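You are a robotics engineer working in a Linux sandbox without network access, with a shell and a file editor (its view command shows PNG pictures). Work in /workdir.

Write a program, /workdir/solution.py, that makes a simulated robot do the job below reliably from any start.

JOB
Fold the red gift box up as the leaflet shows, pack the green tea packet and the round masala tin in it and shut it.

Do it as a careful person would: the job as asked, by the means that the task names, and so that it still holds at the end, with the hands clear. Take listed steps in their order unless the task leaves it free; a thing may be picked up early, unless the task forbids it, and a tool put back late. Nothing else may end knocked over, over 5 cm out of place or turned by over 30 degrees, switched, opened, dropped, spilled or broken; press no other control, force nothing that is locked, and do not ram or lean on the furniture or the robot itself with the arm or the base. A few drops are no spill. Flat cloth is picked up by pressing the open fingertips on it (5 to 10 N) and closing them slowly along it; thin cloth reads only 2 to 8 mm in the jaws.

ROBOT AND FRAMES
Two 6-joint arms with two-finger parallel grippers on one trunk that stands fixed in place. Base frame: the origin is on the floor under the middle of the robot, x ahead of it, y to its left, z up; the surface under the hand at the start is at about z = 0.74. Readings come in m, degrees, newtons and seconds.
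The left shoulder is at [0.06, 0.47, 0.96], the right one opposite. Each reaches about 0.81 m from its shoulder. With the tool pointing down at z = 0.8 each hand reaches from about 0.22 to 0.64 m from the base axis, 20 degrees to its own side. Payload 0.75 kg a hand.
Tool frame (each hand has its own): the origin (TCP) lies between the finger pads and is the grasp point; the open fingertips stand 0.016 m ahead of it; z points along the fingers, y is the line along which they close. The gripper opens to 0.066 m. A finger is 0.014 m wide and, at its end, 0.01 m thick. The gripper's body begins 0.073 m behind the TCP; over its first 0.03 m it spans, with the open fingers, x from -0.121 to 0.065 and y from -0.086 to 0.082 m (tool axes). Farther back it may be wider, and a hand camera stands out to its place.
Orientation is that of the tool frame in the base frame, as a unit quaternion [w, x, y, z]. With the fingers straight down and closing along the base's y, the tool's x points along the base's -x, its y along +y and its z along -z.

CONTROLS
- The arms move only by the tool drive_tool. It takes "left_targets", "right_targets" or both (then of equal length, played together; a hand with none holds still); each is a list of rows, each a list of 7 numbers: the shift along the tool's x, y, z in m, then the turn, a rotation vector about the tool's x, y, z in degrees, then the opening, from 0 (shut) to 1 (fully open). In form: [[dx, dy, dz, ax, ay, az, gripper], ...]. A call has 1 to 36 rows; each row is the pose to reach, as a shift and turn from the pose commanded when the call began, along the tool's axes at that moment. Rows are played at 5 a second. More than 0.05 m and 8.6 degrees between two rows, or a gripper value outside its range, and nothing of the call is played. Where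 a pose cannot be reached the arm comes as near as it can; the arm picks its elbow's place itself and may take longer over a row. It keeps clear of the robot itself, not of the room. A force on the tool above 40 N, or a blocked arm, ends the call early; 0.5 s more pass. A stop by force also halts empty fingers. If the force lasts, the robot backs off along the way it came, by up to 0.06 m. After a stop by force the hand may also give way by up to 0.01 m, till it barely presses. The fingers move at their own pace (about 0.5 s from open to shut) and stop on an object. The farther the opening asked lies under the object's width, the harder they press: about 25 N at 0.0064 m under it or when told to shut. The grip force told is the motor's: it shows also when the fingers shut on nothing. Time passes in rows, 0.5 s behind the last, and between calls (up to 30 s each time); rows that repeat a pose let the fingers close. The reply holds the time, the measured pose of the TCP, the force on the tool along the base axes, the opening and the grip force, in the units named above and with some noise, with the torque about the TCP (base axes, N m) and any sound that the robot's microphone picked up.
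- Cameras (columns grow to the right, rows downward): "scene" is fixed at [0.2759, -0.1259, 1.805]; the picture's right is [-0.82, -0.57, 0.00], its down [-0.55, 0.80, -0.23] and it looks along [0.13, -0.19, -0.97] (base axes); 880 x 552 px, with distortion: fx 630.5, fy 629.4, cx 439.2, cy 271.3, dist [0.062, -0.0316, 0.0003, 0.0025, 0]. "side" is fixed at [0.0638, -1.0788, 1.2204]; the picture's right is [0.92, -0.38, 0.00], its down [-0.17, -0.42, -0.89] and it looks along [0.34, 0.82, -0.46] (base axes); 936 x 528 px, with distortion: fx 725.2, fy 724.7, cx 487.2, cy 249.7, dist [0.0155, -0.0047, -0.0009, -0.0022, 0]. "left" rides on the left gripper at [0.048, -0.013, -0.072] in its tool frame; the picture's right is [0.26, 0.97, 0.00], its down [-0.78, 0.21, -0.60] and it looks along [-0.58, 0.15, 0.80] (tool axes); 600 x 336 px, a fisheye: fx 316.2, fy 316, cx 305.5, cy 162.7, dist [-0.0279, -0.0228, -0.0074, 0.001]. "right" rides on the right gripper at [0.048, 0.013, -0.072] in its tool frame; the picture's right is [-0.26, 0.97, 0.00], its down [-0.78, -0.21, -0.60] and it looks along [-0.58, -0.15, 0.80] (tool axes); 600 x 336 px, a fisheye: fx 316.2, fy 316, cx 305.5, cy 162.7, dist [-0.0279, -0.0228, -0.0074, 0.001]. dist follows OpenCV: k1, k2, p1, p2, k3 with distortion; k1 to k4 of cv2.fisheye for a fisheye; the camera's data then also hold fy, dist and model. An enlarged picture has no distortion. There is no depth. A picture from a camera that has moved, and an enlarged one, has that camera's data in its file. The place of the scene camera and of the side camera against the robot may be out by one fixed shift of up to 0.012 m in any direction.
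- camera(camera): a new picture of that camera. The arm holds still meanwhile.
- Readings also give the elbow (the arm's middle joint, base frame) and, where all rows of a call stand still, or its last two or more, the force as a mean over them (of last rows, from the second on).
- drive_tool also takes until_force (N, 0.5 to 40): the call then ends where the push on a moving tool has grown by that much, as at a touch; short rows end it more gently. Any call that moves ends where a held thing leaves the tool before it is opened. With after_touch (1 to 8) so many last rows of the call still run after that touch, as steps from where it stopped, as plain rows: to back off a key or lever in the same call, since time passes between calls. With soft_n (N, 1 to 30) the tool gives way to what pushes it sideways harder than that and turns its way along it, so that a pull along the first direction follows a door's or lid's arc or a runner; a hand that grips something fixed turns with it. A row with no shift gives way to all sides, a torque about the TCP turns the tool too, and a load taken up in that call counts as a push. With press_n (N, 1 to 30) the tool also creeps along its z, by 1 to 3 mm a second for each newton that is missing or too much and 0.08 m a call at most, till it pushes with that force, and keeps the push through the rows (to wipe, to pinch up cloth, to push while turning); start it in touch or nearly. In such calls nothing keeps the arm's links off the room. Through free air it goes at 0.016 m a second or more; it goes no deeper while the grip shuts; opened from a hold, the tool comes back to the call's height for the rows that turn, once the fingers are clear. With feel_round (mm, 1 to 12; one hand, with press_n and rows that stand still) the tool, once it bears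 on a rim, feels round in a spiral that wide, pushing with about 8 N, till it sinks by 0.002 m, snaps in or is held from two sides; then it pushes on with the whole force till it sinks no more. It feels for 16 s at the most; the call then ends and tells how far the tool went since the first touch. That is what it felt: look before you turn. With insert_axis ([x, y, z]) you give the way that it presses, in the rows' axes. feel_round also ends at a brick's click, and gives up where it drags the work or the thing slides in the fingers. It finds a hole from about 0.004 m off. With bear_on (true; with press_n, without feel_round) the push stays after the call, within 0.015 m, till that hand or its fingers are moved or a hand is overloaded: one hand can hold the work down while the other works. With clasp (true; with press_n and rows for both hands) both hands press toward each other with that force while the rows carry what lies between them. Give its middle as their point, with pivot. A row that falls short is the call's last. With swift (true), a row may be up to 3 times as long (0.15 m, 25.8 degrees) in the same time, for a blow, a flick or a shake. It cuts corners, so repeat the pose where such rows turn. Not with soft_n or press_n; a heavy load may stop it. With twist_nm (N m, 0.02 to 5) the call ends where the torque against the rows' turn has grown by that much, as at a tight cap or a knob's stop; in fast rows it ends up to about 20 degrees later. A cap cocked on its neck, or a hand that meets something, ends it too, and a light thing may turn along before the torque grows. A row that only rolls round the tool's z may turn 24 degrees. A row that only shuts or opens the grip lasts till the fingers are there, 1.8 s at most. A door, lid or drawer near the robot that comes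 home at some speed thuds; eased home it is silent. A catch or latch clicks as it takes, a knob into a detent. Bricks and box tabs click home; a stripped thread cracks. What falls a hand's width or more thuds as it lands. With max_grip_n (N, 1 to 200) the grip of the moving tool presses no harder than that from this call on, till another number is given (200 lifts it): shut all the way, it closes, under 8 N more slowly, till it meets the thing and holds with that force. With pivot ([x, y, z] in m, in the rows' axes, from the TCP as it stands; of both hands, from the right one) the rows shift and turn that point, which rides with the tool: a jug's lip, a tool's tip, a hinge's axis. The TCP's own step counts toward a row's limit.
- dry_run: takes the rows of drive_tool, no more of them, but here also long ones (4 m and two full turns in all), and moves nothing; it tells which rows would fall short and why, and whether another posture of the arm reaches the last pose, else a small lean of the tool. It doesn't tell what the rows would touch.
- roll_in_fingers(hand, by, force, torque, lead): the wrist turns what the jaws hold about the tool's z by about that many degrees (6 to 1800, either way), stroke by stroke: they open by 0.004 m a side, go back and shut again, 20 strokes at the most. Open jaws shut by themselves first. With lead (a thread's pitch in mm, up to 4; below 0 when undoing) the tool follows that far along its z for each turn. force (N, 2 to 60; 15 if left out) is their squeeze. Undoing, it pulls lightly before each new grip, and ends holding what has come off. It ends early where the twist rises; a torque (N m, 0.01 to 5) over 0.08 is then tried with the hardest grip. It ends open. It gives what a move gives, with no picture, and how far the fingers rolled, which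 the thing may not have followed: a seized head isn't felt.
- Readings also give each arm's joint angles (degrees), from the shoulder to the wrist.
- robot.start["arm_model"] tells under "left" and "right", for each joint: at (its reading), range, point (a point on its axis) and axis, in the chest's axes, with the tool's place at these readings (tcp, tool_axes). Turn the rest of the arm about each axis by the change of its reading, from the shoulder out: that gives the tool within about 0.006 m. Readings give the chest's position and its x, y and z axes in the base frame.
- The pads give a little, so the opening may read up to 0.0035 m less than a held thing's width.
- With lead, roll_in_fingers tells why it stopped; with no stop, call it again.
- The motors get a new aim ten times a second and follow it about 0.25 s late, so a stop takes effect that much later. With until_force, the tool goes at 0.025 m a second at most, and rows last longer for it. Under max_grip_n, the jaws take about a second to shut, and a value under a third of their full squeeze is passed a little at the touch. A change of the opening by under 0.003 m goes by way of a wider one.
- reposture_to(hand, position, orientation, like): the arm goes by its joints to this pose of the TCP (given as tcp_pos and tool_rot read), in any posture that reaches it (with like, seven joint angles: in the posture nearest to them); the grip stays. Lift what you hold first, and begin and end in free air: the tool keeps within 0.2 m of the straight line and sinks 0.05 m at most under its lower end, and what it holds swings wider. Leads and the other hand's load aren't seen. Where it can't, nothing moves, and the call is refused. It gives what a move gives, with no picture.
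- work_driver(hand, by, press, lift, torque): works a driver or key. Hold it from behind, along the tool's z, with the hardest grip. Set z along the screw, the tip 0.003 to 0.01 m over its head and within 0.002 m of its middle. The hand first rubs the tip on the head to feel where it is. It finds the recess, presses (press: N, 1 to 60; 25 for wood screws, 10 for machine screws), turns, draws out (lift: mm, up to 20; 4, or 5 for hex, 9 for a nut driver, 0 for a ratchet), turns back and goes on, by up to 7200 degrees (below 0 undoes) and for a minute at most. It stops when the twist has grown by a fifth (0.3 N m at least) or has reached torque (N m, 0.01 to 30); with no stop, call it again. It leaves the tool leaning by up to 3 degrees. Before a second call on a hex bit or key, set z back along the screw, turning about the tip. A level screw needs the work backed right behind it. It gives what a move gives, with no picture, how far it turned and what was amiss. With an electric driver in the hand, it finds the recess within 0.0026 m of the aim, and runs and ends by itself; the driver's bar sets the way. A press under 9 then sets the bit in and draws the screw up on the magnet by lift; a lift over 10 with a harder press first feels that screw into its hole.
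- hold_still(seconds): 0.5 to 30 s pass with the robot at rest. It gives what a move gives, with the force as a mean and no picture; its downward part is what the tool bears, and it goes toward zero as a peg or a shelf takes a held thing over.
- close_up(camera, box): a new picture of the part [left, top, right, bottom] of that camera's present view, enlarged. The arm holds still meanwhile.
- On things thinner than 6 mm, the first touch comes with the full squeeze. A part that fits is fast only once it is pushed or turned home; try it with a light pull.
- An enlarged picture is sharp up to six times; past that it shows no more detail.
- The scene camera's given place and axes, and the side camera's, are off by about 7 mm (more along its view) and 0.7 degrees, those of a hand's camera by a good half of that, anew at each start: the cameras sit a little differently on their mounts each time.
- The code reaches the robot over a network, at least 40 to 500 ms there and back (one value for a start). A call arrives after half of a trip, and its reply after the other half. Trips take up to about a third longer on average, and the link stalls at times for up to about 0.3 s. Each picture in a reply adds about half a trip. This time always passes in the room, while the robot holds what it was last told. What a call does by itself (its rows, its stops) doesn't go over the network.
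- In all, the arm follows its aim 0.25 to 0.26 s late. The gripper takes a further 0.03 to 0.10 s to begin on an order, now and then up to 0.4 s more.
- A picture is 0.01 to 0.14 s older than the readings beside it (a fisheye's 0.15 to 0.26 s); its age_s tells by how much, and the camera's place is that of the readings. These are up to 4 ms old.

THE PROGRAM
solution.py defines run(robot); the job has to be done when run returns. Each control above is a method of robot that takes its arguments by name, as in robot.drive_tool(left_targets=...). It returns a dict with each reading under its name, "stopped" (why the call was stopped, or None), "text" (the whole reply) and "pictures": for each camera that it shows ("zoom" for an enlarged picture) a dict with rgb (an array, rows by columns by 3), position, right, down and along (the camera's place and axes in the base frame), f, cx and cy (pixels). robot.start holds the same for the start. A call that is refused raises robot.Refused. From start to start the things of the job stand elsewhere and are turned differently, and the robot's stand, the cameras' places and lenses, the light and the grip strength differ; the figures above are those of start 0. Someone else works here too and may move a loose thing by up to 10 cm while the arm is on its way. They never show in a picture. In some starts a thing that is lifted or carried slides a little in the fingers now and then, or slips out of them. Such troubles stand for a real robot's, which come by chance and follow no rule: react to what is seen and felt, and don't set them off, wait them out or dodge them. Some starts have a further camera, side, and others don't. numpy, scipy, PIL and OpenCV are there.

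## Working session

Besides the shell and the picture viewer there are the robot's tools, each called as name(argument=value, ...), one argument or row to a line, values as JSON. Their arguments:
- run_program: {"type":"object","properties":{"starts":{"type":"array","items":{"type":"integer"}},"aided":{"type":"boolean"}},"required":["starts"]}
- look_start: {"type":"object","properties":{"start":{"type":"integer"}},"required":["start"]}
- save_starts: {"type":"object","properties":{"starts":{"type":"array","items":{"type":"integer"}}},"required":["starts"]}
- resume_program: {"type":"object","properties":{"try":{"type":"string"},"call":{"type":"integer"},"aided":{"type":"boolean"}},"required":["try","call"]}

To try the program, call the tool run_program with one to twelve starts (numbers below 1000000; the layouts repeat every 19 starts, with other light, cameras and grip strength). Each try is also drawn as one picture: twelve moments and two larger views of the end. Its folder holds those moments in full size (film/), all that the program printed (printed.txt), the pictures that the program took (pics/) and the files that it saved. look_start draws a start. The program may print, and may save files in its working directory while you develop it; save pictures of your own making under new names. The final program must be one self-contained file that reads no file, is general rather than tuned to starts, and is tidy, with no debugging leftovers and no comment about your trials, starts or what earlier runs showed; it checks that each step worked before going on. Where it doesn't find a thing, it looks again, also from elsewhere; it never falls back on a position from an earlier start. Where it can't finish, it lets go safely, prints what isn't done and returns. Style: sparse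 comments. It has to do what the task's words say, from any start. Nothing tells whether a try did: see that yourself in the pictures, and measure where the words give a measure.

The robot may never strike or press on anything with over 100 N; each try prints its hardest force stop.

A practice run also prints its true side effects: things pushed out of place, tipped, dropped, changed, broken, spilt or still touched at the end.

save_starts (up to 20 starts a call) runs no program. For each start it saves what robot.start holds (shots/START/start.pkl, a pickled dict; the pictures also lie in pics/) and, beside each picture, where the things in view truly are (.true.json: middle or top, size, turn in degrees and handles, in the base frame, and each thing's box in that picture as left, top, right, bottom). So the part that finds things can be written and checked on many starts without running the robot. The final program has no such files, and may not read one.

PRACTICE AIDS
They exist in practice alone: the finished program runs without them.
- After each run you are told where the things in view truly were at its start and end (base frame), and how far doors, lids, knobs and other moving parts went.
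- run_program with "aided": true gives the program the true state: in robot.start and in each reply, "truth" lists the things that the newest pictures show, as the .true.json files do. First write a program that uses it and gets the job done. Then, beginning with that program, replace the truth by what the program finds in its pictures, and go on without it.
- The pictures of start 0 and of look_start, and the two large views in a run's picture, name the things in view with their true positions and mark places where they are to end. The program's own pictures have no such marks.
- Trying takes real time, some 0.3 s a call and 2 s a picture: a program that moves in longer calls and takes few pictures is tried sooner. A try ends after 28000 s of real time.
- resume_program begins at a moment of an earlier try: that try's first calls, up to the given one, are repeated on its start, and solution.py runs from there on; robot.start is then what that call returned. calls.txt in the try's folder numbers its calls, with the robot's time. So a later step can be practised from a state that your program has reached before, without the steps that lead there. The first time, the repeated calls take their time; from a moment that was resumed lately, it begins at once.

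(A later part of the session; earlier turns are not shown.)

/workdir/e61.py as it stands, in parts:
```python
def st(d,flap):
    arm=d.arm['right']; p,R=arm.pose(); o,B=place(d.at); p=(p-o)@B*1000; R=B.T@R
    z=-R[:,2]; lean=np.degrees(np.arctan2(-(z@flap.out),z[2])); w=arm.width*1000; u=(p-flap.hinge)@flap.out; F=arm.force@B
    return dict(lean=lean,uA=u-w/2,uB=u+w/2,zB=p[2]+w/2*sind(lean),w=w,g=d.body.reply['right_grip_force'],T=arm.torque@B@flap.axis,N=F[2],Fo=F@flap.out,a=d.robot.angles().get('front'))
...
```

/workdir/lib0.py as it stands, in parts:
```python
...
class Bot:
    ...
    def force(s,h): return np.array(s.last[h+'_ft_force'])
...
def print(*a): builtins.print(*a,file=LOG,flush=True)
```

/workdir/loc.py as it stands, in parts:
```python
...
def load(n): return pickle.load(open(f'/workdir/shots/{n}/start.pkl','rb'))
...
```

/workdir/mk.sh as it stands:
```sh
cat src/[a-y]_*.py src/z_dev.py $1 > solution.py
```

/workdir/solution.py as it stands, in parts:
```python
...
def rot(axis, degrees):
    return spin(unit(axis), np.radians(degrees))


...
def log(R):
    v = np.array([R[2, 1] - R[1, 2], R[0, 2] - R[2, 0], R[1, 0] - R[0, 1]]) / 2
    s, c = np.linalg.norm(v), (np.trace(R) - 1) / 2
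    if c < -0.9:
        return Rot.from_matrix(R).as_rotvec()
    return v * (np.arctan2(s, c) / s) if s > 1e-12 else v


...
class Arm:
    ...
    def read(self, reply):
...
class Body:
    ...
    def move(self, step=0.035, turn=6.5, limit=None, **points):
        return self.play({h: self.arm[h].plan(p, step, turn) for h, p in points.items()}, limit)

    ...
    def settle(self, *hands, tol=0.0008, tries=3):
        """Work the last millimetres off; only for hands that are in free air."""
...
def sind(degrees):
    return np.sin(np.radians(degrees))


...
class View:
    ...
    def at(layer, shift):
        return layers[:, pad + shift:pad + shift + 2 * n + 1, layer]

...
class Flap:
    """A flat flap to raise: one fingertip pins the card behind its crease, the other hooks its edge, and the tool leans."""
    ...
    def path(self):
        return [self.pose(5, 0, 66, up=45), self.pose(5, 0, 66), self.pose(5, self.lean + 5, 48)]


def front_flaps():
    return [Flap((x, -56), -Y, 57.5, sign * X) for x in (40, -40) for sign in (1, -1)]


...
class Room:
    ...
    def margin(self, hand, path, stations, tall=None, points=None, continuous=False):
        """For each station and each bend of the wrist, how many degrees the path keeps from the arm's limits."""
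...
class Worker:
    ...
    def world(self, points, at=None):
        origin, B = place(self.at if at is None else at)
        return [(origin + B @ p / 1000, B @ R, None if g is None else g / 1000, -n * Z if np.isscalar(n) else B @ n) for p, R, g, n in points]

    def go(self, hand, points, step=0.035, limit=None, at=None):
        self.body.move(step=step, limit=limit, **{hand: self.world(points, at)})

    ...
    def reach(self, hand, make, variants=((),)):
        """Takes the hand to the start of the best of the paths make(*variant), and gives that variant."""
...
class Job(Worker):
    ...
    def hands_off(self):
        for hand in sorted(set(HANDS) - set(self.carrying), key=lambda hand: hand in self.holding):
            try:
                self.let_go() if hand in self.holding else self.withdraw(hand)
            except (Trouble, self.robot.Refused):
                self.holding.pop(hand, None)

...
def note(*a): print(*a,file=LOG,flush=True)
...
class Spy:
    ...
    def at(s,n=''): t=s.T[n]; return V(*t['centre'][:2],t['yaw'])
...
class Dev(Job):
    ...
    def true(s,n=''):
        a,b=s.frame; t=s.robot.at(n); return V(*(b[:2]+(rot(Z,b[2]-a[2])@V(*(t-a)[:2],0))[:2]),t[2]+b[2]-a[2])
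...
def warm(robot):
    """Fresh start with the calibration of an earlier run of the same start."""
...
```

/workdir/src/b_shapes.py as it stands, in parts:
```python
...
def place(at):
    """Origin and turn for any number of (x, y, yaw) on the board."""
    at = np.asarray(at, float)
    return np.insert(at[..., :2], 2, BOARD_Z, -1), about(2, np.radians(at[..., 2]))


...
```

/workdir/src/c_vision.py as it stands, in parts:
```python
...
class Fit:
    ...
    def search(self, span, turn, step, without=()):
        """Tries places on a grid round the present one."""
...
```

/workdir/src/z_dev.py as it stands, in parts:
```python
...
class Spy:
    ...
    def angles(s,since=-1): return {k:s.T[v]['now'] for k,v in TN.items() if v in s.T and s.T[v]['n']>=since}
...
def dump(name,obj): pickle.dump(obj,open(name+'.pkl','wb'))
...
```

```bash
cd /workdir; cat > e63.py <<'EOF'
exec(open('/workdir/e61.py').read().split('def trial')[0])
def trial(d,flap,name,N,lim,roll=0,yaw=0,Tt=0.1,rows=3,g=54,inset=6.0):
    length=flap.length; arm=d.arm['right']; L=-2.4; push=N+4
    low=flap.R@rot(Y,roll)@X; low=low*(-1 if low[2]>0 else 1)
    sy=1 if (rot(Z,1)@low)@flap.out<0 else -1
    def pose(inset,lean,*a,**k):
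        p,R,g,n=flap.pose(inset,lean,*a,**k); S=rot(flap.axis,lean)
        return p+S@(7*sind(abs(roll))*Z+0.1*yaw*flap.out),S@rot(Z,sy*yaw)@flap.R@rot(Y,roll),g,n
    d.at=d.true(); d.go('right',[pose(inset,L,66,up=12),pose(inset,L,66,up=6)],0.02,200); d.body.settle('right',tries=2)
    d.go('right',[pose(inset,L,66,n,up) for n,up in ((0,2),(push/3,0.5),(push*.7,0),(push*.7,0))],0.004)
    for k in range(9):
        T=st(d,flap)['T']
        if k and T<Tt and arm.force[2]>N-3 or L>-0.9: break
        L+=0.25*(T>Tt or k==0); push=min(push+0.7*(N-arm.force[2])*(k>0),30); d.go('right',[pose(inset,L,66,push)])
    s0=st(d,flap)
    d.go('right',[pose(inset,L,66,push,0,g)]*rows,limit=lim); s=st(d,flap)
    out=['%s| L%.2f N%.0f T%.1f>%.1f uA%.1f>%.1f uB%.1f w%.1f/%.0f |'%(name,L,s0['N'],s0['T'],s['T'],s0['uA'],s['uA'],s['uB'],s['w'],s['g'])]
    d.body.move(turn=4,right=d.world([pose(inset,9.5,66,push*0.9,0,g)])); s=st(d,flap)
    out.append('%.1f:%.1f,%.1f/%.0f,%.0f'%(s['a'],s['zB']-7*sind(abs(roll))-s['a'],s['w'],s['g'],s['N']))
    note(*out,'OK' if s['a']>6 else 'FAIL')
    d.go('right',[pose(inset,9,66,5,0,g),pose(inset,9,66,2),pose(inset,3,66,0,10)],limit=200)
def run(robot):
    try:
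        d=warm(robot); flap,=d.reach('right',Flap.path,[(f,) for f in front_flaps()])
        def ok(r):
            p,R,g,n=flap.pose(6,0,66); return d.room.margin('right',[(p+7*sind(abs(r))*Z,R@rot(Y,r),g,n)],d.at[None])[0][int(d.arm['right'].aim[4]<0)]
        note('margins',[(r,round(ok(r),1)) for r in (-30,-12,12,30)])
        big=30 if ok(30)>ok(-30) else -30
        for rep in range(3):
            for v in (dict(name='pos',N=24,lim=200,g=60.5),dict(name='yaw7',N=23,lim=12,yaw=7,inset=5.5),dict(name='early',N=21,lim=8,Tt=0.55,rows=5),dict(name='weak',N=11,lim=4,Tt=0.05,rows=5),
                      dict(name='r12y5',N=23,lim=12,roll=big*.4,yaw=5,inset=5.5),dict(name='r30',N=23,lim=12,roll=big)):
                try: trial(d,flap,**v)
                except Trouble as e: note(v['name']+'| TROUBLE',e); d.hands_off()
        d.go('right',flap.path()[:1])
    except Exception: note(traceback.format_exc())
    note('END')
EOF
cat > tal.sh <<'EOF'
# tally of P1 variants: sh tal.sh RUN
cat runs/$1_start*/log.txt | grep '|' | grep -v glance | awk -F'|' '{n=$1; r=($0~/OK$/)?"+":(($0~/FAIL$/)?"-":"T"); s[n]=s[n] r} END{for(k in s) print k, s[k]}' | sort
EOF
sh mk.sh e63.py; python3 -c "import ast;ast.parse(open('solution.py').read())"
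```

```text
(no output)
```

run_program(
  starts=[4,10,15,16],
  aided=true,
)

```text
start 4: the program ran to its end; ended at 432 s after 250 calls; force stops 0; side effects: none; picture: runs/074_start4/film.png
truly, at the start (base frame, m): red gift box middle [0.424, -0.071, 0.747], turned -139.0 degrees; green tea packet middle [0.298, 0.289, 0.754], turned -87.0 degrees; red gift box inside top [0.426, -0.074, 0.748], turned -139.0 degrees; round masala tin middle [0.539, 0.296, 0.754], turned 106.0 degrees; red gift box right front ear middle [0.287, -0.078, 0.747], turned to -0.0 degrees (shut 90.0, open 0.0); red gift box left front ear middle [0.452, 0.063, 0.747], turned to -0.0 degrees (shut 90.0, open 0.0); red gift box right outer wall middle [0.336, -0.146, 0.747], turned to 0.0 degrees (shut 90.0, open 0.0); red gift box right wall top middle [0.312, -0.166, 0.747], turned to -0.0 degrees (shut 90.0, open 0.0); red gift box front wall middle [0.369, -0.007, 0.747], turned to 0.0 degrees (shut 90.0, open 0.0); red gift box right inner wall middle [0.289, -0.186, 0.747], turned to -0.0 degrees (shut 90.0, open 0.0); red gift box right back ear middle [0.396, -0.205, 0.747], turned to 0.0 degrees (shut 90.0, open 0.0); grey work board middle [0.453, -0.003, 0.743], turned -91.0 degrees; red gift box left wall top middle [0.535, 0.024, 0.747], turned to -0.0 degrees (shut 90.0, open 0.0); red gift box left outer wall middle [0.511, 0.004, 0.747], turned to 0.0 degrees (shut 90.0, open 0.0); red gift box left inner wall middle [0.558, 0.044, 0.747], turned to -0.0 degrees (shut 90.0, open 0.0); red gift box back wall middle [0.479, -0.136, 0.747], turned to -0.0 degrees (shut 90.0, open 0.0)
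truly, at the end (base frame, m): red gift box middle [0.442, -0.09, 0.747], turned -131.0 degrees; green tea packet middle [0.297, 0.288, 0.754], turned -87.0 degrees; red gift box inside top [0.445, -0.093, 0.748], turned -131.0 degrees; round masala tin middle [0.539, 0.295, 0.754], turned 106.0 degrees; red gift box front wall middle [0.378, -0.034, 0.747], turned to 0.6 degrees (shut 90.0, open 0.0); red gift box right front ear middle [0.308, -0.116, 0.747], turned to 0.1 degrees (shut 90.0, open 0.0); red gift box right outer wall middle [0.366, -0.176, 0.747], turned to 0.0 degrees (shut 90.0, open 0.0); grey work board middle [0.452, -0.005, 0.743], turned -91.0 degrees; red gift box right wall top middle [0.345, -0.2, 0.747], turned to 0.1 degrees (shut 90.0, open 0.0); red gift box left front ear middle [0.45, 0.046, 0.747], turned to 0.0 degrees (shut 90.0, open 0.0); red gift box right inner wall middle [0.325, -0.223, 0.747], turned to 0.1 degrees (shut 90.0, open 0.0); red gift box back wall middle [0.506, -0.146, 0.747], turned to -0.0 degrees (shut 90.0, open 0.0); red gift box left outer wall middle [0.518, -0.003, 0.747], turned to 0.0 degrees (shut 90.0, open 0.0); red gift box right back ear middle [0.433, -0.226, 0.747], turned to 0.1 degrees (shut 90.0, open 0.0); red gift box left wall top middle [0.538, 0.02, 0.747], turned to 0.0 degrees (shut 90.0, open 0.0); red gift box left back ear middle [0.576, -0.064, 0.747], turned to 0.1 degrees (shut 90.0, open 0.0)
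truly, parts that move: red gift box right front ear turns from 90 (shut) to 0 (open) degrees: -0 at the start, -0 to 0.2 on the way, 0.1 at the end; red gift box left front ear turns from 90 (shut) to 0 (open) degrees: -0 at the start, -0 to 0.1 on the way, 0 at the end; red gift box right outer wall turns from 90 (shut) to 0 (open) degrees: 0 at the start, 0 to 0.2 on the way, 0 at the end; red gift box right wall top turns from 90 (shut) to 0 (open) degrees: -0 at the start, -0 to 0.1 on the way, 0.1 at the end; red gift box front wall turns from 90 (shut) to 0 (open) degrees: 0 at the start, -0.4 to 11.9 on the way, 0.6 at the end; red gift box right inner wall turns from 90 (shut) to 0 (open) degrees: -0 at the start, -0 to 0.1 on the way, 0.1 at the end; red gift box right back ear turns from 90 (shut) to 0 (open) degrees: 0 at the start, 0 to 0.1 on the way, 0.1 at the end; red gift box left wall top turns from 90 (shut) to 0 (open) degrees: -0 at the start, -0.1 to -0 on the way, 0 at the end

start 10: the program ran to its end; ended at 323 s after 246 calls; force stops 0; side effects: none; picture: runs/074_start10/film.png
truly, at the start (base frame, m): red gift box middle [0.303, -0.187, 0.747], turned -158.0 degrees; green tea packet middle [0.579, 0.129, 0.754], turned 48.0 degrees; red gift box inside top [0.305, -0.191, 0.748], turned -158.0 degrees; round masala tin middle [0.47, 0.064, 0.754], turned -68.0 degrees; grey work board middle [0.371, -0.204, 0.743], turned -135.0 degrees; red gift box left outer wall middle [0.41, -0.144, 0.747], turned to 0.0 degrees (shut 90.0, open 0.0); red gift box back wall middle [0.335, -0.266, 0.747], turned to -0.0 degrees (shut 90.0, open 0.0); red gift box left back ear middle [0.435, -0.224, 0.747], turned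 to 0.0 degrees (shut 90.0, open 0.0); red gift box left wall top middle [0.439, -0.133, 0.747], turned to -0.0 degrees (shut 90.0, open 0.0); red gift box left inner wall middle [0.468, -0.121, 0.747], turned to -0.0 degrees (shut 90.0, open 0.0); red gift box left front ear middle [0.372, -0.07, 0.747], turned to -0.0 degrees (shut 90.0, open 0.0); red gift box front wall middle [0.272, -0.109, 0.747], turned to 0.0 degrees (shut 90.0, open 0.0); red gift box left lid wing middle [0.459, -0.308, 0.747], turned to 0.0 degrees (shut 90.0, open 0.0); red gift box lid middle [0.367, -0.344, 0.747], turned to -0.0 degrees (shut 90.0, open 0.0); red gift box right back ear middle [0.234, -0.305, 0.747], turned to 0.0 degrees (shut 90.0, open 0.0); red gift box right outer wall middle [0.197, -0.23, 0.747], turned to 0.0 degrees (shut 90.0, open 0.0)
truly, at the end (base frame, m): red gift box middle [0.324, -0.217, 0.747], turned -152.0 degrees; green tea packet middle [0.579, 0.129, 0.754], turned 48.0 degrees; red gift box inside top [0.326, -0.22, 0.748], turned -152.0 degrees; round masala tin middle [0.47, 0.064, 0.754], turned -68.0 degrees; red gift box front wall middle [0.284, -0.142, 0.747], turned to 0.2 degrees (shut 90.0, open 0.0); red gift box left front ear middle [0.38, -0.092, 0.747], turned to 0.1 degrees (shut 90.0, open 0.0); grey work board middle [0.371, -0.205, 0.743], turned -135.0 degrees; red gift box left outer wall middle [0.426, -0.162, 0.747], turned to 0.2 degrees (shut 90.0, open 0.0); red gift box left wall top middle [0.453, -0.147, 0.747], turned to 0.1 degrees (shut 90.0, open 0.0); red gift box right front ear middle [0.19, -0.195, 0.747], turned to 0.1 degrees (shut 90.0, open 0.0); red gift box left inner wall middle [0.48, -0.133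, 0.747], turned to 0.0 degrees (shut 90.0, open 0.0); red gift box back wall middle [0.365, -0.292, 0.747], turned to 0.0 degrees (shut 90.0, open 0.0); red gift box right outer wall middle [0.223, -0.271, 0.747], turned to 0.0 degrees (shut 90.0, open 0.0); red gift box left back ear middle [0.459, -0.239, 0.747], turned to 0.1 degrees (shut 90.0, open 0.0); red gift box right wall top middle [0.196, -0.286, 0.747], turned to -0.0 degrees (shut 90.0, open 0.0); red gift box right back ear middle [0.269, -0.341, 0.747], turned to 0.1 degrees (shut 90.0, open 0.0)
truly, parts that move: red gift box left outer wall turns from 90 (shut) to 0 (open) degrees: 0 at the start, 0 to 0.2 on the way, 0.2 at the end; red gift box back wall turns from 90 (shut) to 0 (open) degrees: -0 at the start, -0 to 0.1 on the way, 0 at the end; red gift box left back ear turns from 90 (shut) to 0 (open) degrees: 0 at the start, 0 to 0.1 on the way, 0.1 at the end; red gift box left wall top turns from 90 (shut) to 0 (open) degrees: -0 at the start, -0 to 0.1 on the way, 0.1 at the end; red gift box left inner wall turns from 90 (shut) to 0 (open) degrees: -0 at the start, -0 to -0 on the way, 0 at the end; red gift box left front ear turns from 90 (shut) to 0 (open) degrees: -0 at the start, -0 to 0.1 on the way, 0.1 at the end; red gift box front wall turns from 90 (shut) to 0 (open) degrees: 0 at the start, 0 to 11.5 on the way, 0.2 at the end; red gift box left lid wing turns from 90 (shut) to 0 (open) degrees: 0 at the start, 0 to 0 on the way, 0 at the end

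start 15: the program ran to its end; ended at 308 s after 220 calls; force stops 0; side effects: none; picture: runs/074_start15/film.png
truly, at the start (base frame, m): red gift box middle [0.458, -0.163, 0.747], turned 153.0 degrees; green tea packet middle [0.392, 0.211, 0.754], turned 59.0 degrees; red gift box inside top [0.456, -0.166, 0.748], turned 153.0 degrees; round masala tin middle [0.31, 0.088, 0.754], turned 177.0 degrees; red gift box back wall middle [0.418, -0.238, 0.747], turned to -0.0 degrees (shut 90.0, open 0.0); red gift box right back ear middle [0.323, -0.187, 0.747], turned to 0.0 degrees (shut 90.0, open 0.0); red gift box lid middle [0.38, -0.313, 0.747], turned to -0.0 degrees (shut 90.0, open 0.0); grey work board middle [0.453, -0.165, 0.743], turned -89.0 degrees; red gift box right lid wing middle [0.291, -0.269, 0.747], turned to 0.0 degrees (shut 90.0, open 0.0); red gift box right outer wall middle [0.355, -0.11, 0.747], turned to 0.0 degrees (shut 90.0, open 0.0); red gift box left back ear middle [0.515, -0.287, 0.747], turned to 0.0 degrees (shut 90.0, open 0.0); red gift box right wall top middle [0.328, -0.096, 0.747], turned to -0.0 degrees (shut 90.0, open 0.0); red gift box left lid wing middle [0.467, -0.36, 0.747], turned to 0.0 degrees (shut 90.0, open 0.0); red gift box right front ear middle [0.4, -0.039, 0.747], turned to -0.0 degrees (shut 90.0, open 0.0); red gift box tuck flap middle [0.343, -0.384, 0.747], turned to -0.0 degrees (shut 90.0, open 0.0); red gift box left outer wall middle [0.56, -0.216, 0.747], turned to 0.0 degrees (shut 90.0, open 0.0)
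truly, at the end (base frame, m): red gift box middle [0.443, -0.208, 0.747], turned 162.0 degrees; green tea packet middle [0.392, 0.211, 0.754], turned 59.0 degrees; red gift box inside top [0.441, -0.212, 0.748], turned 162.0 degrees; round masala tin middle [0.31, 0.088, 0.754], turned 177.0 degrees; red gift box front wall middle [0.468, -0.128, 0.747], turned to 0.5 degrees (shut 90.0, open 0.0); grey work board middle [0.452, -0.165, 0.743], turned -89.0 degrees; red gift box right front ear middle [0.365, -0.096, 0.747], turned to 0.1 degrees (shut 90.0, open 0.0); red gift box right outer wall middle [0.333, -0.173, 0.747], turned to 0.1 degrees (shut 90.0, open 0.0); red gift box right wall top middle [0.303, -0.164, 0.747], turned to 0.1 degrees (shut 90.0, open 0.0); red gift box left front ear middle [0.571, -0.162, 0.747], turned to 0.1 degrees (shut 90.0, open 0.0); red gift box right inner wall middle [0.274, -0.154, 0.747], turned to 0.0 degrees (shut 90.0, open 0.0); red gift box left outer wall middle [0.552, -0.243, 0.747], turned to 0.1 degrees (shut 90.0, open 0.0); red gift box back wall middle [0.417, -0.289, 0.747], turned to 0.1 degrees (shut 90.0, open 0.0); red gift box right back ear middle [0.314, -0.255, 0.747], turned to 0.1 degrees (shut 90.0, open 0.0); red gift box left wall top middle [0.582, -0.253, 0.747], turned to 0.1 degrees (shut 90.0, open 0.0); red gift box left back ear middle [0.52, -0.321, 0.747], turned to 0.1 degrees (shut 90.0, open 0.0)
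truly, parts that move: red gift box back wall turns from 90 (shut) to 0 (open) degrees: -0 at the start, -0 to 0.1 on the way, 0.1 at the end; red gift box right back ear turns from 90 (shut) to 0 (open) degrees: 0 at the start, 0 to 0.1 on the way, 0.1 at the end; red gift box lid turns from 90 (shut) to 0 (open) degrees: -0 at the start, -0 to -0 on the way, -0 at the end; red gift box right lid wing turns from 90 (shut) to 0 (open) degrees: 0 at the start, 0 to 0 on the way, 0 at the end; red gift box right outer wall turns from 90 (shut) to 0 (open) degrees: 0 at the start, 0 to 0.3 on the way, 0.1 at the end; red gift box left back ear turns from 90 (shut) to 0 (open) degrees: 0 at the start, 0 to 0.2 on the way, 0.1 at the end; red gift box right wall top turns from 90 (shut) to 0 (open) degrees: -0 at the start, -0 to 0.1 on the way, 0.1 at the end; red gift box left lid wing turns from 90 (shut) to 0 (open) degrees: 0 at the start, 0 to 0 on the way, 0 at the end

start 16: the program ran to its end; ended at 296 s after 189 calls; force stops 2, the hardest at 42 N; side effects: none; picture: runs/074_start16/film.png
truly, at the start (base frame, m): red gift box middle [0.384, -0.132, 0.747], turned -90.0 degrees; green tea packet middle [0.448, 0.246, 0.754], turned 20.0 degrees; red gift box inside top [0.388, -0.132, 0.748], turned -90.0 degrees; round masala tin middle [0.346, 0.259, 0.754], turned 31.0 degrees; red gift box front wall middle [0.299, -0.132, 0.747], turned to 0.0 degrees (shut 90.0, open 0.0); red gift box right front ear middle [0.301, -0.24, 0.747], turned to -0.0 degrees (shut 90.0, open 0.0); red gift box left front ear middle [0.301, -0.024, 0.747], turned to -0.0 degrees (shut 90.0, open 0.0); red gift box left inner wall middle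 [0.384, 0.045, 0.747], turned to -0.0 degrees (shut 90.0, open 0.0); red gift box right outer wall middle [0.384, -0.247, 0.747], turned to 0.0 degrees (shut 90.0, open 0.0); red gift box left outer wall middle [0.384, -0.017, 0.747], turned to 0.0 degrees (shut 90.0, open 0.0); grey work board middle [0.457, -0.132, 0.743], turned -90.0 degrees; red gift box back wall middle [0.469, -0.132, 0.747], turned to -0.0 degrees (shut 90.0, open 0.0); red gift box left wall top middle [0.384, 0.014, 0.747], turned to -0.0 degrees (shut 90.0, open 0.0); red gift box right wall top middle [0.384, -0.278, 0.747], turned to -0.0 degrees (shut 90.0, open 0.0); red gift box right back ear middle [0.467, -0.24, 0.747], turned to 0.0 degrees (shut 90.0, open 0.0); red gift box left back ear middle [0.467, -0.024, 0.747], turned to 0.0 degrees (shut 90.0, open 0.0)
truly, at the end (base frame, m): red gift box middle [0.429, -0.121, 0.747], turned -90.0 degrees; green tea packet middle [0.448, 0.246, 0.754], turned 19.0 degrees; red gift box inside top [0.433, -0.121, 0.748], turned -90.0 degrees; round masala tin middle [0.346, 0.259, 0.754], turned 31.0 degrees; red gift box front wall middle [0.345, -0.121, 0.747], turned to 0.1 degrees (shut 90.0, open 0.0); red gift box right front ear middle [0.346, -0.229, 0.747], turned to 0.2 degrees (shut 90.0, open 0.0); red gift box right outer wall middle [0.429, -0.236, 0.747], turned to 0.1 degrees (shut 90.0, open 0.0); grey work board middle [0.457, -0.131, 0.743], turned -90.0 degrees; red gift box right wall top middle [0.429, -0.267, 0.747], turned to 0.0 degrees (shut 90.0, open 0.0); red gift box left front ear middle [0.346, -0.012, 0.747], turned to 0.1 degrees (shut 90.0, open 0.0); red gift box right inner wall middle [0.429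, -0.298, 0.747], turned to 0.0 degrees (shut 90.0, open 0.0); red gift box back wall middle [0.514, -0.121, 0.748], turned to 1.2 degrees (shut 90.0, open 0.0); red gift box left outer wall middle [0.43, -0.006, 0.747], turned to 0.0 degrees (shut 90.0, open 0.0); red gift box right back ear middle [0.512, -0.229, 0.748], turned to 0.1 degrees (shut 90.0, open 0.0); red gift box left wall top middle [0.43, 0.025, 0.747], turned to 0.1 degrees (shut 90.0, open 0.0); red gift box left back ear middle [0.513, -0.013, 0.748], turned to 0.1 degrees (shut 90.0, open 0.0)
truly, parts that move: red gift box front wall turns from 90 (shut) to 0 (open) degrees: 0 at the start, 0 to 13 on the way, 0.1 at the end; red gift box right front ear turns from 90 (shut) to 0 (open) degrees: -0 at the start, -0 to 0.2 on the way, 0.2 at the end; red gift box left front ear turns from 90 (shut) to 0 (open) degrees: -0 at the start, -0 to 0.2 on the way, 0.1 at the end; red gift box left inner wall turns from 90 (shut) to 0 (open) degrees: -0 at the start, -0 to -0 on the way, -0 at the end; red gift box right outer wall turns from 90 (shut) to 0 (open) degrees: 0 at the start, 0 to 0.2 on the way, 0.1 at the end; red gift box left outer wall turns from 90 (shut) to 0 (open) degrees: 0 at the start, 0 to 0.2 on the way, 0 at the end; red gift box back wall turns from 90 (shut) to 0 (open) degrees: -0 at the start, -0 to 1.2 on the way, 1.2 at the end; red gift box left wall top turns from 90 (shut) to 0 (open) degrees: -0 at the start, -0 to 0.1 on the way, 0.1 at the end
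```

```bash
cd /workdir; sh tal.sh 074; grep margins runs/074*/log.txt; grep -h -E '^(pos|early|r30|weak)' runs/074_start4/log.txt runs/074_start16/log.txt| sort | cut -c1-120
```

```text
early -------++--+
pos ------+++--+
r12y5 ------+++--+
r30 ---++-TT+---
weak ------------
yaw7 ++-----+++--
runs/074_start10/log.txt:margins [(-30, np.float64(13.4)), (-12, np.float64(25.2)), (12, np.float64(25.7)), (30, np.float64(13.3))]
runs/074_start15/log.txt:margins [(-30, np.float64(13.5)), (-12, np.float64(13.3)), (12, np.float64(5.1)), (30, np.float64(-11.6))]
runs/074_start16/log.txt:margins [(-30, np.float64(6.3)), (-12, np.float64(6.3)), (12, np.float64(6.3)), (30, np.float64(6.3))]
runs/074_start4/log.txt:margins [(-30, np.float64(6.8)), (-12, np.float64(28.1)), (12, np.float64(12.0)), (30, np.float64(-17.3))]
early| L-1.90 N18 T0.2>-0.0 uA-4.4>-2.5 uB58.3 w60.8/5 | 0.4:10.9,55.0/0,14 FAIL
early| L-1.90 N20 T0.2>0.0 uA-7.1>-6.0 uB57.9 w63.9/8 | 0.2:11.2,57.7/0,13 FAIL
early| L-1.90 N24 T0.1>-0.3 uA-4.9>-3.7 uB59.0 w62.7/6 | 12.4:-0.2,62.3/8,21 OK
early| L-1.90 N25 T0.2>-0.3 uA-3.9>-2.4 uB58.6 w61.0/8 | 12.0:-0.0,60.5/6,18 OK
early| L-2.15 N19 T0.5>0.0 uA-5.9>-3.4 uB58.2 w61.6/8 | 11.6:0.5,61.0/5,12 OK
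early| L-2.15 N25 T-0.2>-0.4 uA-4.9>-4.3 uB59.7 w64.0/5 | 0.6:10.0,53.3/0,19 FAIL
pos| L-1.40 N20 T-0.4>0.1 uA-5.7>-5.8 uB57.3 w63.1/7 | 0.8:10.4,60.2/0,15 FAIL
pos| L-1.40 N22 T-0.5>-0.3 uA-5.5>-4.7 uB58.1 w62.8/7 | 10.8:1.1,62.4/6,17 OK
pos| L-1.65 N18 T-0.3>-0.3 uA-5.8>-5.4 uB56.9 w62.3/5 | 0.5:10.7,60.2/0,14 FAIL
pos| L-1.65 N22 T-0.4>-0.4 uA-6.5>-5.2 uB58.1 w63.3/9 | 12.2:-0.1,62.7/6,20 OK
pos| L-1.90 N25 T-0.6>-0.6 uA-5.9>-5.2 uB58.4 w63.6/10 | 12.3:-0.2,62.8/9,24 OK
pos| L-1.90 N26 T-0.4>-0.1 uA-4.2>-3.2 uB58.2 w61.4/3 | 12.6:-1.0,61.0/1,21 OK
r30| L-0.90 N15 T-0.1>0.1 uA-7.0>-4.1 uB57.2 w61.3/10 | 0.6:11.0,53.1/0,20 FAIL
r30| L-0.90 N20 T0.3>-0.1 uA-9.3>-7.5 uB56.0 w63.5/10 | 1.0:10.2,56.4/0,18 FAIL
r30| L-1.15 N18 T-0.0>0.1 uA-6.5>-3.0 uB57.7 w60.7/9 | 0.7:9.7,53.7/0,18 FAIL
r30| L-1.90 N25 T-0.5>-0.5 uA-5.5>-4.9 uB57.5 w62.4/10 | 12.1:-0.9,62.1/10,21 OK
r30| TROUBLE a hand was stopped
r30| TROUBLE a hand was stopped
weak| L-1.40 N10 T-0.1>-0.0 uA-6.2>-5.6 uB57.8 w63.4/3 | 0.5:11.2,54.5/0,8 FAIL
weak| L-1.40 N10 T-0.4>-0.4 uA-5.7>-4.0 uB57.5 w61.5/2 | 1.2:10.4,54.8/1,5 FAIL
weak| L-1.65 N10 T-0.2>-0.2 uA-6.8>-6.5 uB57.5 w64.0/3 | 0.9:11.4,57.9/0,9 FAIL
weak| L-1.65 N10 T0.0>-0.1 uA-6.9>0.5 uB56.2 w55.7/1 | 0.6:10.8,54.5/0,8 FAIL
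weak| L-1.90 N12 T-0.1>-0.3 uA-5.4>-4.1 uB58.1 w62.2/2 | 0.1:12.5,58.0/0,7 FAIL
weak| L-1.90 N12 T-0.4>-0.1 uA-5.2>-4.3 uB57.6 w61.9/2 | 0.1:11.8,53.6/0,6 FAIL
```

```bash
cd /workdir; cat > t18.py <<'EOF'
import re,sys,numpy as np
for s in (4,10,15,16):
    L=[l for l in open('runs/074_start%d/trace.txt'%s)]
    P=[]
    for l in L:
        m=re.search(r'^(\d+) \d+ (\S) (\d+) F (\S+) (\S+) (\S+) w(\S+)/(\S+) (.*)\[(\S+), (\S+)\] (\S+)',l)
        if m: P.append((int(m[1]),int(m[3]),float(m[7]),float(m[8]),m[9],float(m[10]),float(m[11]),float(m[12])))
    out=[]
    for a,b,c in zip(P,P[1:],P[2:]):
        if a[2]>65.3 and b[2]<65.3 and c[2]<65.3:
            y=np.array([-np.sin(np.radians(b[7])),np.cos(np.radians(b[7]))])
            out.append('%s%+.0f/%.0f'%('S' if 'f' in c[4] else 'f',1000*(np.array(c[5:7])-b[5:7])@y,b[2]-c[2]))
    print(s,*out)
EOF
python3 t18.py
```

```text
4 f-1/3 S+0/1 f+0/6 f-1/9 f+0/6 f-1/7 f+0/2 f-1/10 f+0/6 f+0/8 f-1/7 S+0/0 f-1/4 S+0/1 f+0/6 S-1/1 f-1/8
10 f+0/4 S+4/3 f+1/10 f+0/11 f+4/6 f-0/10 f+0/3 S+4/3 f+0/6 f+0/9 f+0/8 f-0/9 f+0/4 f+2/10 f+0/11 f-1/8 f+0/7 f+0/10
15 f+0/0 f+4/2 f+1/10 f+0/-0 f-1/11 f+3/10 f+0/-0 f+3/9 f+1/4 f+1/9 f+0/-1 f+1/4 f+1/8 f+4/9 f+3/6 f+2/10
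16 S+0/1 f+0/-0 f+0/11 f-1/8 S+0/0 S+0/0 S+0/0 S+0/0 f-1/7 S+0/1 S+0/1 S+0/0 f-1/4 S+0/1 S+0/0
```

```bash
cd /workdir; ls runs/074_start4 runs/074_start4/film | head -40; sed -n 20,24p runs/074_start4/calls.txt | cut -c1-400
```

```text
runs/074_start4:
calls.txt
film
film.png
log.txt
look0010.pkl
pics
printed.txt
solution.py
start.pkl
trace.txt

runs/074_start4/film:
00_0s.png
01_20s.png
02_44s.png
03_61s.png
04_90s.png
05_117s.png
06_148s.png
07_185s.png
08_241s.png
09_288s.png
10_358s.png
11_432s.png
20 35.7 s drive_tool
21 36.9 s drive_tool
22 38.1 s drive_tool
23 39.3 s drive_tool
24 40.5 s drive_tool
```

```bash
cd /workdir; cat > e64.py <<'EOF'
exec(open('/workdir/e61.py').read().split('def trial')[0])
REC=[]
def rec(d,flap,tag):
    s=st(d,flap); s['tag']=tag; s['T_']={k:v['centre'] for k,v in d.robot.T.items() if v['n']==d.robot.n}; s['B']=place(d.at)[1]
    arm=d.arm['right']; p,R=arm.pose(); o,B=place(d.at); s['p']=(p-o)@B*1000; s['R']=B.T@R; s['F']=arm.force@B; s['Tq']=arm.torque@B; s['angles']=d.robot.angles(); REC[-1].append(s); return s
def trial(d,flap,N,lim,Tt=0.1,inset=6.0):
    length=flap.length; arm=d.arm['right']; L=-2.4; push=N+4; pose=flap.pose; g=54; REC.append([])
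    d.at=d.true(); d.go('right',[pose(inset,L,66,up=12),pose(inset,L,66,up=6)],0.02,200); d.body.settle('right',tries=2)
    d.go('right',[pose(inset,L,66,n,up) for n,up in ((0,2),(push/3,0.5),(push*.7,0),(push*.7,0))],0.004)
    for k in range(9):
        T=st(d,flap)['T']
        if k and T<Tt and arm.force[2]>N-3 or L>-0.9: break
        L+=0.25*(T>Tt or k==0); push=min(push+0.7*(N-arm.force[2])*(k>0),30); d.go('right',[pose(inset,L,66,push)])
    rec(d,flap,'down')
    d.go('right',[pose(inset,L,66,push,0,g)]*3,limit=lim); rec(d,flap,'shut')
    for lean in np.arange(0,9.6,0.75):
        d.go('right',[pose(inset,lean,66,push*0.9,0,g)]); s=rec(d,flap,'lean')
        if s['zB']-s['a']>3: break
    d.go('right',[pose(inset,lean,66,5,0,g),pose(inset,lean,66,2),pose(inset,3,66,0,10)],limit=200)
    dump('rec',REC)
def run(robot):
    try:
        d=warm(robot); flap,=d.reach('right',Flap.path,[(f,) for f in front_flaps()])
        for rep in range(4):
            for v in ((22,7),(23,12)):
                try: trial(d,flap,*v)
                except Trouble as e: note('TROUBLE',e); d.hands_off()
        d.go('right',flap.path()[:1])
    except Exception: note(traceback.format_exc())
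    note('END')
EOF
sh mk.sh e64.py
```

```text
(no output)
```

run_program(
  starts=[4],
  aided=true,
)

```text
start 4: the program ran to its end; ended at 41 s after 25 calls; force stops 0; side effects: parcel board is still touched; tea mailer is still touched; picture: runs/075_start4/film.png
truly, at the start (base frame, m): red gift box middle [0.424, -0.071, 0.747], turned -139.0 degrees; green tea packet middle [0.298, 0.289, 0.754], turned -87.0 degrees; red gift box inside top [0.426, -0.074, 0.748], turned -139.0 degrees; round masala tin middle [0.539, 0.296, 0.754], turned 106.0 degrees; red gift box right front ear middle [0.287, -0.078, 0.747], turned to -0.0 degrees (shut 90.0, open 0.0); red gift box left front ear middle [0.452, 0.063, 0.747], turned to -0.0 degrees (shut 90.0, open 0.0); red gift box right outer wall middle [0.336, -0.146, 0.747], turned to 0.0 degrees (shut 90.0, open 0.0); red gift box right wall top middle [0.312, -0.166, 0.747], turned to -0.0 degrees (shut 90.0, open 0.0); red gift box front wall middle [0.369, -0.007, 0.747], turned to 0.0 degrees (shut 90.0, open 0.0); red gift box right inner wall middle [0.289, -0.186, 0.747], turned to -0.0 degrees (shut 90.0, open 0.0); red gift box right back ear middle [0.396, -0.205, 0.747], turned to 0.0 degrees (shut 90.0, open 0.0); grey work board middle [0.453, -0.003, 0.743], turned -91.0 degrees; red gift box left wall top middle [0.535, 0.024, 0.747], turned to -0.0 degrees (shut 90.0, open 0.0); red gift box left outer wall middle [0.511, 0.004, 0.747], turned to 0.0 degrees (shut 90.0, open 0.0); red gift box left inner wall middle [0.558, 0.044, 0.747], turned to -0.0 degrees (shut 90.0, open 0.0); red gift box back wall middle [0.479, -0.136, 0.747], turned to -0.0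 degrees (shut 90.0, open 0.0)
truly, at the end (base frame, m): red gift box middle [0.424, -0.071, 0.747], turned -139.0 degrees; green tea packet middle [0.298, 0.289, 0.754], turned -87.0 degrees; red gift box inside top [0.426, -0.074, 0.748], turned -139.0 degrees; round masala tin middle [0.539, 0.296, 0.754], turned 106.0 degrees; red gift box front wall middle [0.369, -0.007, 0.747], turned to 0.0 degrees (shut 90.0, open 0.0); red gift box right front ear middle [0.287, -0.078, 0.747], turned to 0.0 degrees (shut 90.0, open 0.0); red gift box right outer wall middle [0.336, -0.146, 0.747], turned to 0.0 degrees (shut 90.0, open 0.0); grey work board middle [0.453, -0.003, 0.743], turned -91.0 degrees; red gift box right wall top middle [0.312, -0.166, 0.747], turned to -0.0 degrees (shut 90.0, open 0.0); red gift box left front ear middle [0.452, 0.062, 0.747], turned to 0.0 degrees (shut 90.0, open 0.0); red gift box right inner wall middle [0.289, -0.186, 0.747], turned to -0.0 degrees (shut 90.0, open 0.0); red gift box back wall middle [0.479, -0.136, 0.747], turned to -0.0 degrees (shut 90.0, open 0.0); red gift box left outer wall middle [0.511, 0.004, 0.747], turned to 0.0 degrees (shut 90.0, open 0.0); red gift box right back ear middle [0.396, -0.205, 0.747], turned to 0.0 degrees (shut 90.0, open 0.0); red gift box left wall top middle [0.535, 0.024, 0.747], turned to -0.0 degrees (shut 90.0, open 0.0); red gift box left back ear middle [0.56, -0.064, 0.747], turned to -0.0 degrees (shut 90.0, open 0.0)
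truly, parts that move: red gift box right front ear turns from 90 (shut) to 0 (open) degrees: -0 at the start, -0 to -0 on the way, 0 at the end; red gift box left front ear turns from 90 (shut) to 0 (open) degrees: -0 at the start, -0 to -0 on the way, 0 at the end; red gift box right outer wall turns from 90 (shut) to 0 (open) degrees: 0 at the start, 0 to 0 on the way, 0 at the end; red gift box right wall top turns from 90 (shut) to 0 (open) degrees: -0 at the start, -0 to -0 on the way, -0 at the end; red gift box front wall turns from 90 (shut) to 0 (open) degrees: 0 at the start, 0 to 0 on the way, 0 at the end; red gift box right inner wall turns from 90 (shut) to 0 (open) degrees: -0 at the start, -0 to -0 on the way, -0 at the end; red gift box right back ear turns from 90 (shut) to 0 (open) degrees: 0 at the start, 0 to 0 on the way, 0 at the end; red gift box left wall top turns from 90 (shut) to 0 (open) degrees: -0 at the start, -0 to -0 on the way, -0 at the end
```

```bash
cd /workdir; cat > t19.py <<'EOF'
import pickle,sys,numpy as np
for tr in pickle.load(open(sys.argv[1],'rb')):
    s0=tr[0]; print('--')
    for i,s in enumerate(tr):
        if 2<i<len(tr)-4: continue
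        ks=[k for k in s['T_'] if k in s0['T_'] and 'front' not in k and ('wall' in k or 'ear' in k or k=='')]
        c=np.mean([np.array(s['T_'][k])-s0['T_'][k] for k in ks],0)@s['B']*1000
        print('L%4.1f a%4.1f slip%5.1f uA%5.1f uB%5.1f x%5.1f card%4.1f w%.1f/%2.0f N%2.0f Fo%2.0f T%.1f Tz%.2f'%(s['lean'],s['a'],s['zB']-s['a'],s['uA']+c[1],s['uB']+c[1],s['p'][0]-c[0],c[1],s['w'],s['g'],s['N'],s['Fo'],s['T'],s['Tq'][2]))
EOF
python3 t19.py runs/075_start4/rec.pkl
```

```text
Traceback (most recent call last):
  File "/workdir/t19.py", line 2, in <module>
    for tr in pickle.load(open(sys.argv[1],'rb')):
                          ~~~~^^^^^^^^^^^^^^^^^^
FileNotFoundError: [Errno 2] No such file or directory: 'runs/075_start4/rec.pkl'
```

```bash
cd /workdir; tail -8 runs/075_start4/log.txt
```

```text
    rec(d,flap,'down')
    ~~~^^^^^^^^^^^^^^^
  File "solution.py", line 2238, in rec
    s=st(d,flap); s['tag']=tag; s['T_']={k:v['centre'] for k,v in d.robot.T.items() if v['n']==d.robot.n}; s['B']=place(d.at)[1]
                                           ~^^^^^^^^^^
KeyError: 'centre'

END
```

```bash
cd /workdir; sed -i "s/if v\['n'\]==d.robot.n}/if v['n']==d.robot.n and 'centre' in v}/" e64.py; sh mk.sh e64.py
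```

```text
(no output)
```

run_program(
  starts=[4],
  aided=true,
)

```text
start 4: the program ran to its end; ended at 306 s after 189 calls; force stops 0; side effects: none; picture: runs/076_start4/film.png
truly, at the start (base frame, m): red gift box middle [0.424, -0.071, 0.747], turned -139.0 degrees; green tea packet middle [0.298, 0.289, 0.754], turned -87.0 degrees; red gift box inside top [0.426, -0.074, 0.748], turned -139.0 degrees; round masala tin middle [0.539, 0.296, 0.754], turned 106.0 degrees; red gift box right front ear middle [0.287, -0.078, 0.747], turned to -0.0 degrees (shut 90.0, open 0.0); red gift box left front ear middle [0.452, 0.063, 0.747], turned to -0.0 degrees (shut 90.0, open 0.0); red gift box right outer wall middle [0.336, -0.146, 0.747], turned to 0.0 degrees (shut 90.0, open 0.0); red gift box right wall top middle [0.312, -0.166, 0.747], turned to -0.0 degrees (shut 90.0, open 0.0); red gift box front wall middle [0.369, -0.007, 0.747], turned to 0.0 degrees (shut 90.0, open 0.0); red gift box right inner wall middle [0.289, -0.186, 0.747], turned to -0.0 degrees (shut 90.0, open 0.0); red gift box right back ear middle [0.396, -0.205, 0.747], turned to 0.0 degrees (shut 90.0, open 0.0); grey work board middle [0.453, -0.003, 0.743], turned -91.0 degrees; red gift box left wall top middle [0.535, 0.024, 0.747], turned to -0.0 degrees (shut 90.0, open 0.0); red gift box left outer wall middle [0.511, 0.004, 0.747], turned to 0.0 degrees (shut 90.0, open 0.0); red gift box left inner wall middle [0.558, 0.044, 0.747], turned to -0.0 degrees (shut 90.0, open 0.0); red gift box back wall middle [0.479, -0.136, 0.747], turned to -0.0 degrees (shut 90.0, open 0.0)
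truly, at the end (base frame, m): red gift box middle [0.43, -0.086, 0.747], turned -137.0 degrees; green tea packet middle [0.298, 0.289, 0.754], turned -87.0 degrees; red gift box inside top [0.433, -0.089, 0.748], turned -137.0 degrees; round masala tin middle [0.539, 0.296, 0.754], turned 106.0 degrees; red gift box front wall middle [0.373, -0.024, 0.747], turned to 0.7 degrees (shut 90.0, open 0.0); red gift box right front ear middle [0.294, -0.098, 0.747], turned to 0.1 degrees (shut 90.0, open 0.0); red gift box right outer wall middle [0.346, -0.164, 0.747], turned to 0.0 degrees (shut 90.0, open 0.0); grey work board middle [0.453, -0.004, 0.743], turned -91.0 degrees; red gift box right wall top middle [0.323, -0.185, 0.747], turned to -0.0 degrees (shut 90.0, open 0.0); red gift box left front ear middle [0.453, 0.049, 0.747], turned to 0.0 degrees (shut 90.0, open 0.0); red gift box right inner wall middle [0.3, -0.206, 0.747], turned to -0.0 degrees (shut 90.0, open 0.0); red gift box left outer wall middle [0.515, -0.008, 0.747], turned to 0.1 degrees (shut 90.0, open 0.0); red gift box back wall middle [0.488, -0.148, 0.747], turned to 0.0 degrees (shut 90.0, open 0.0); red gift box right back ear middle [0.407, -0.22, 0.747], turned to 0.1 degrees (shut 90.0, open 0.0); red gift box left wall top middle [0.538, 0.013, 0.747], turned to -0.1 degrees (shut 90.0, open 0.0); red gift box left back ear middle [0.566, -0.074, 0.747], turned to 0.0 degrees (shut 90.0, open 0.0)
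truly, parts that move: red gift box right front ear turns from 90 (shut) to 0 (open) degrees: -0 at the start, -0 to 0.1 on the way, 0.1 at the end; red gift box left front ear turns from 90 (shut) to 0 (open) degrees: -0 at the start, -0 to -0 on the way, 0 at the end; red gift box right outer wall turns from 90 (shut) to 0 (open) degrees: 0 at the start, 0 to 0.1 on the way, 0 at the end; red gift box right wall top turns from 90 (shut) to 0 (open) degrees: -0 at the start, -0 to -0 on the way, -0 at the end; red gift box front wall turns from 90 (shut) to 0 (open) degrees: 0 at the start, 0 to 9.8 on the way, 0.7 at the end; red gift box right inner wall turns from 90 (shut) to 0 (open) degrees: -0 at the start, -0 to -0 on the way, -0 at the end; red gift box right back ear turns from 90 (shut) to 0 (open) degrees: 0 at the start, 0 to 0.1 on the way, 0.1 at the end; red gift box left wall top turns from 90 (shut) to 0 (open) degrees: -0 at the start, -0.1 to -0 on the way, -0.1 at the end
```

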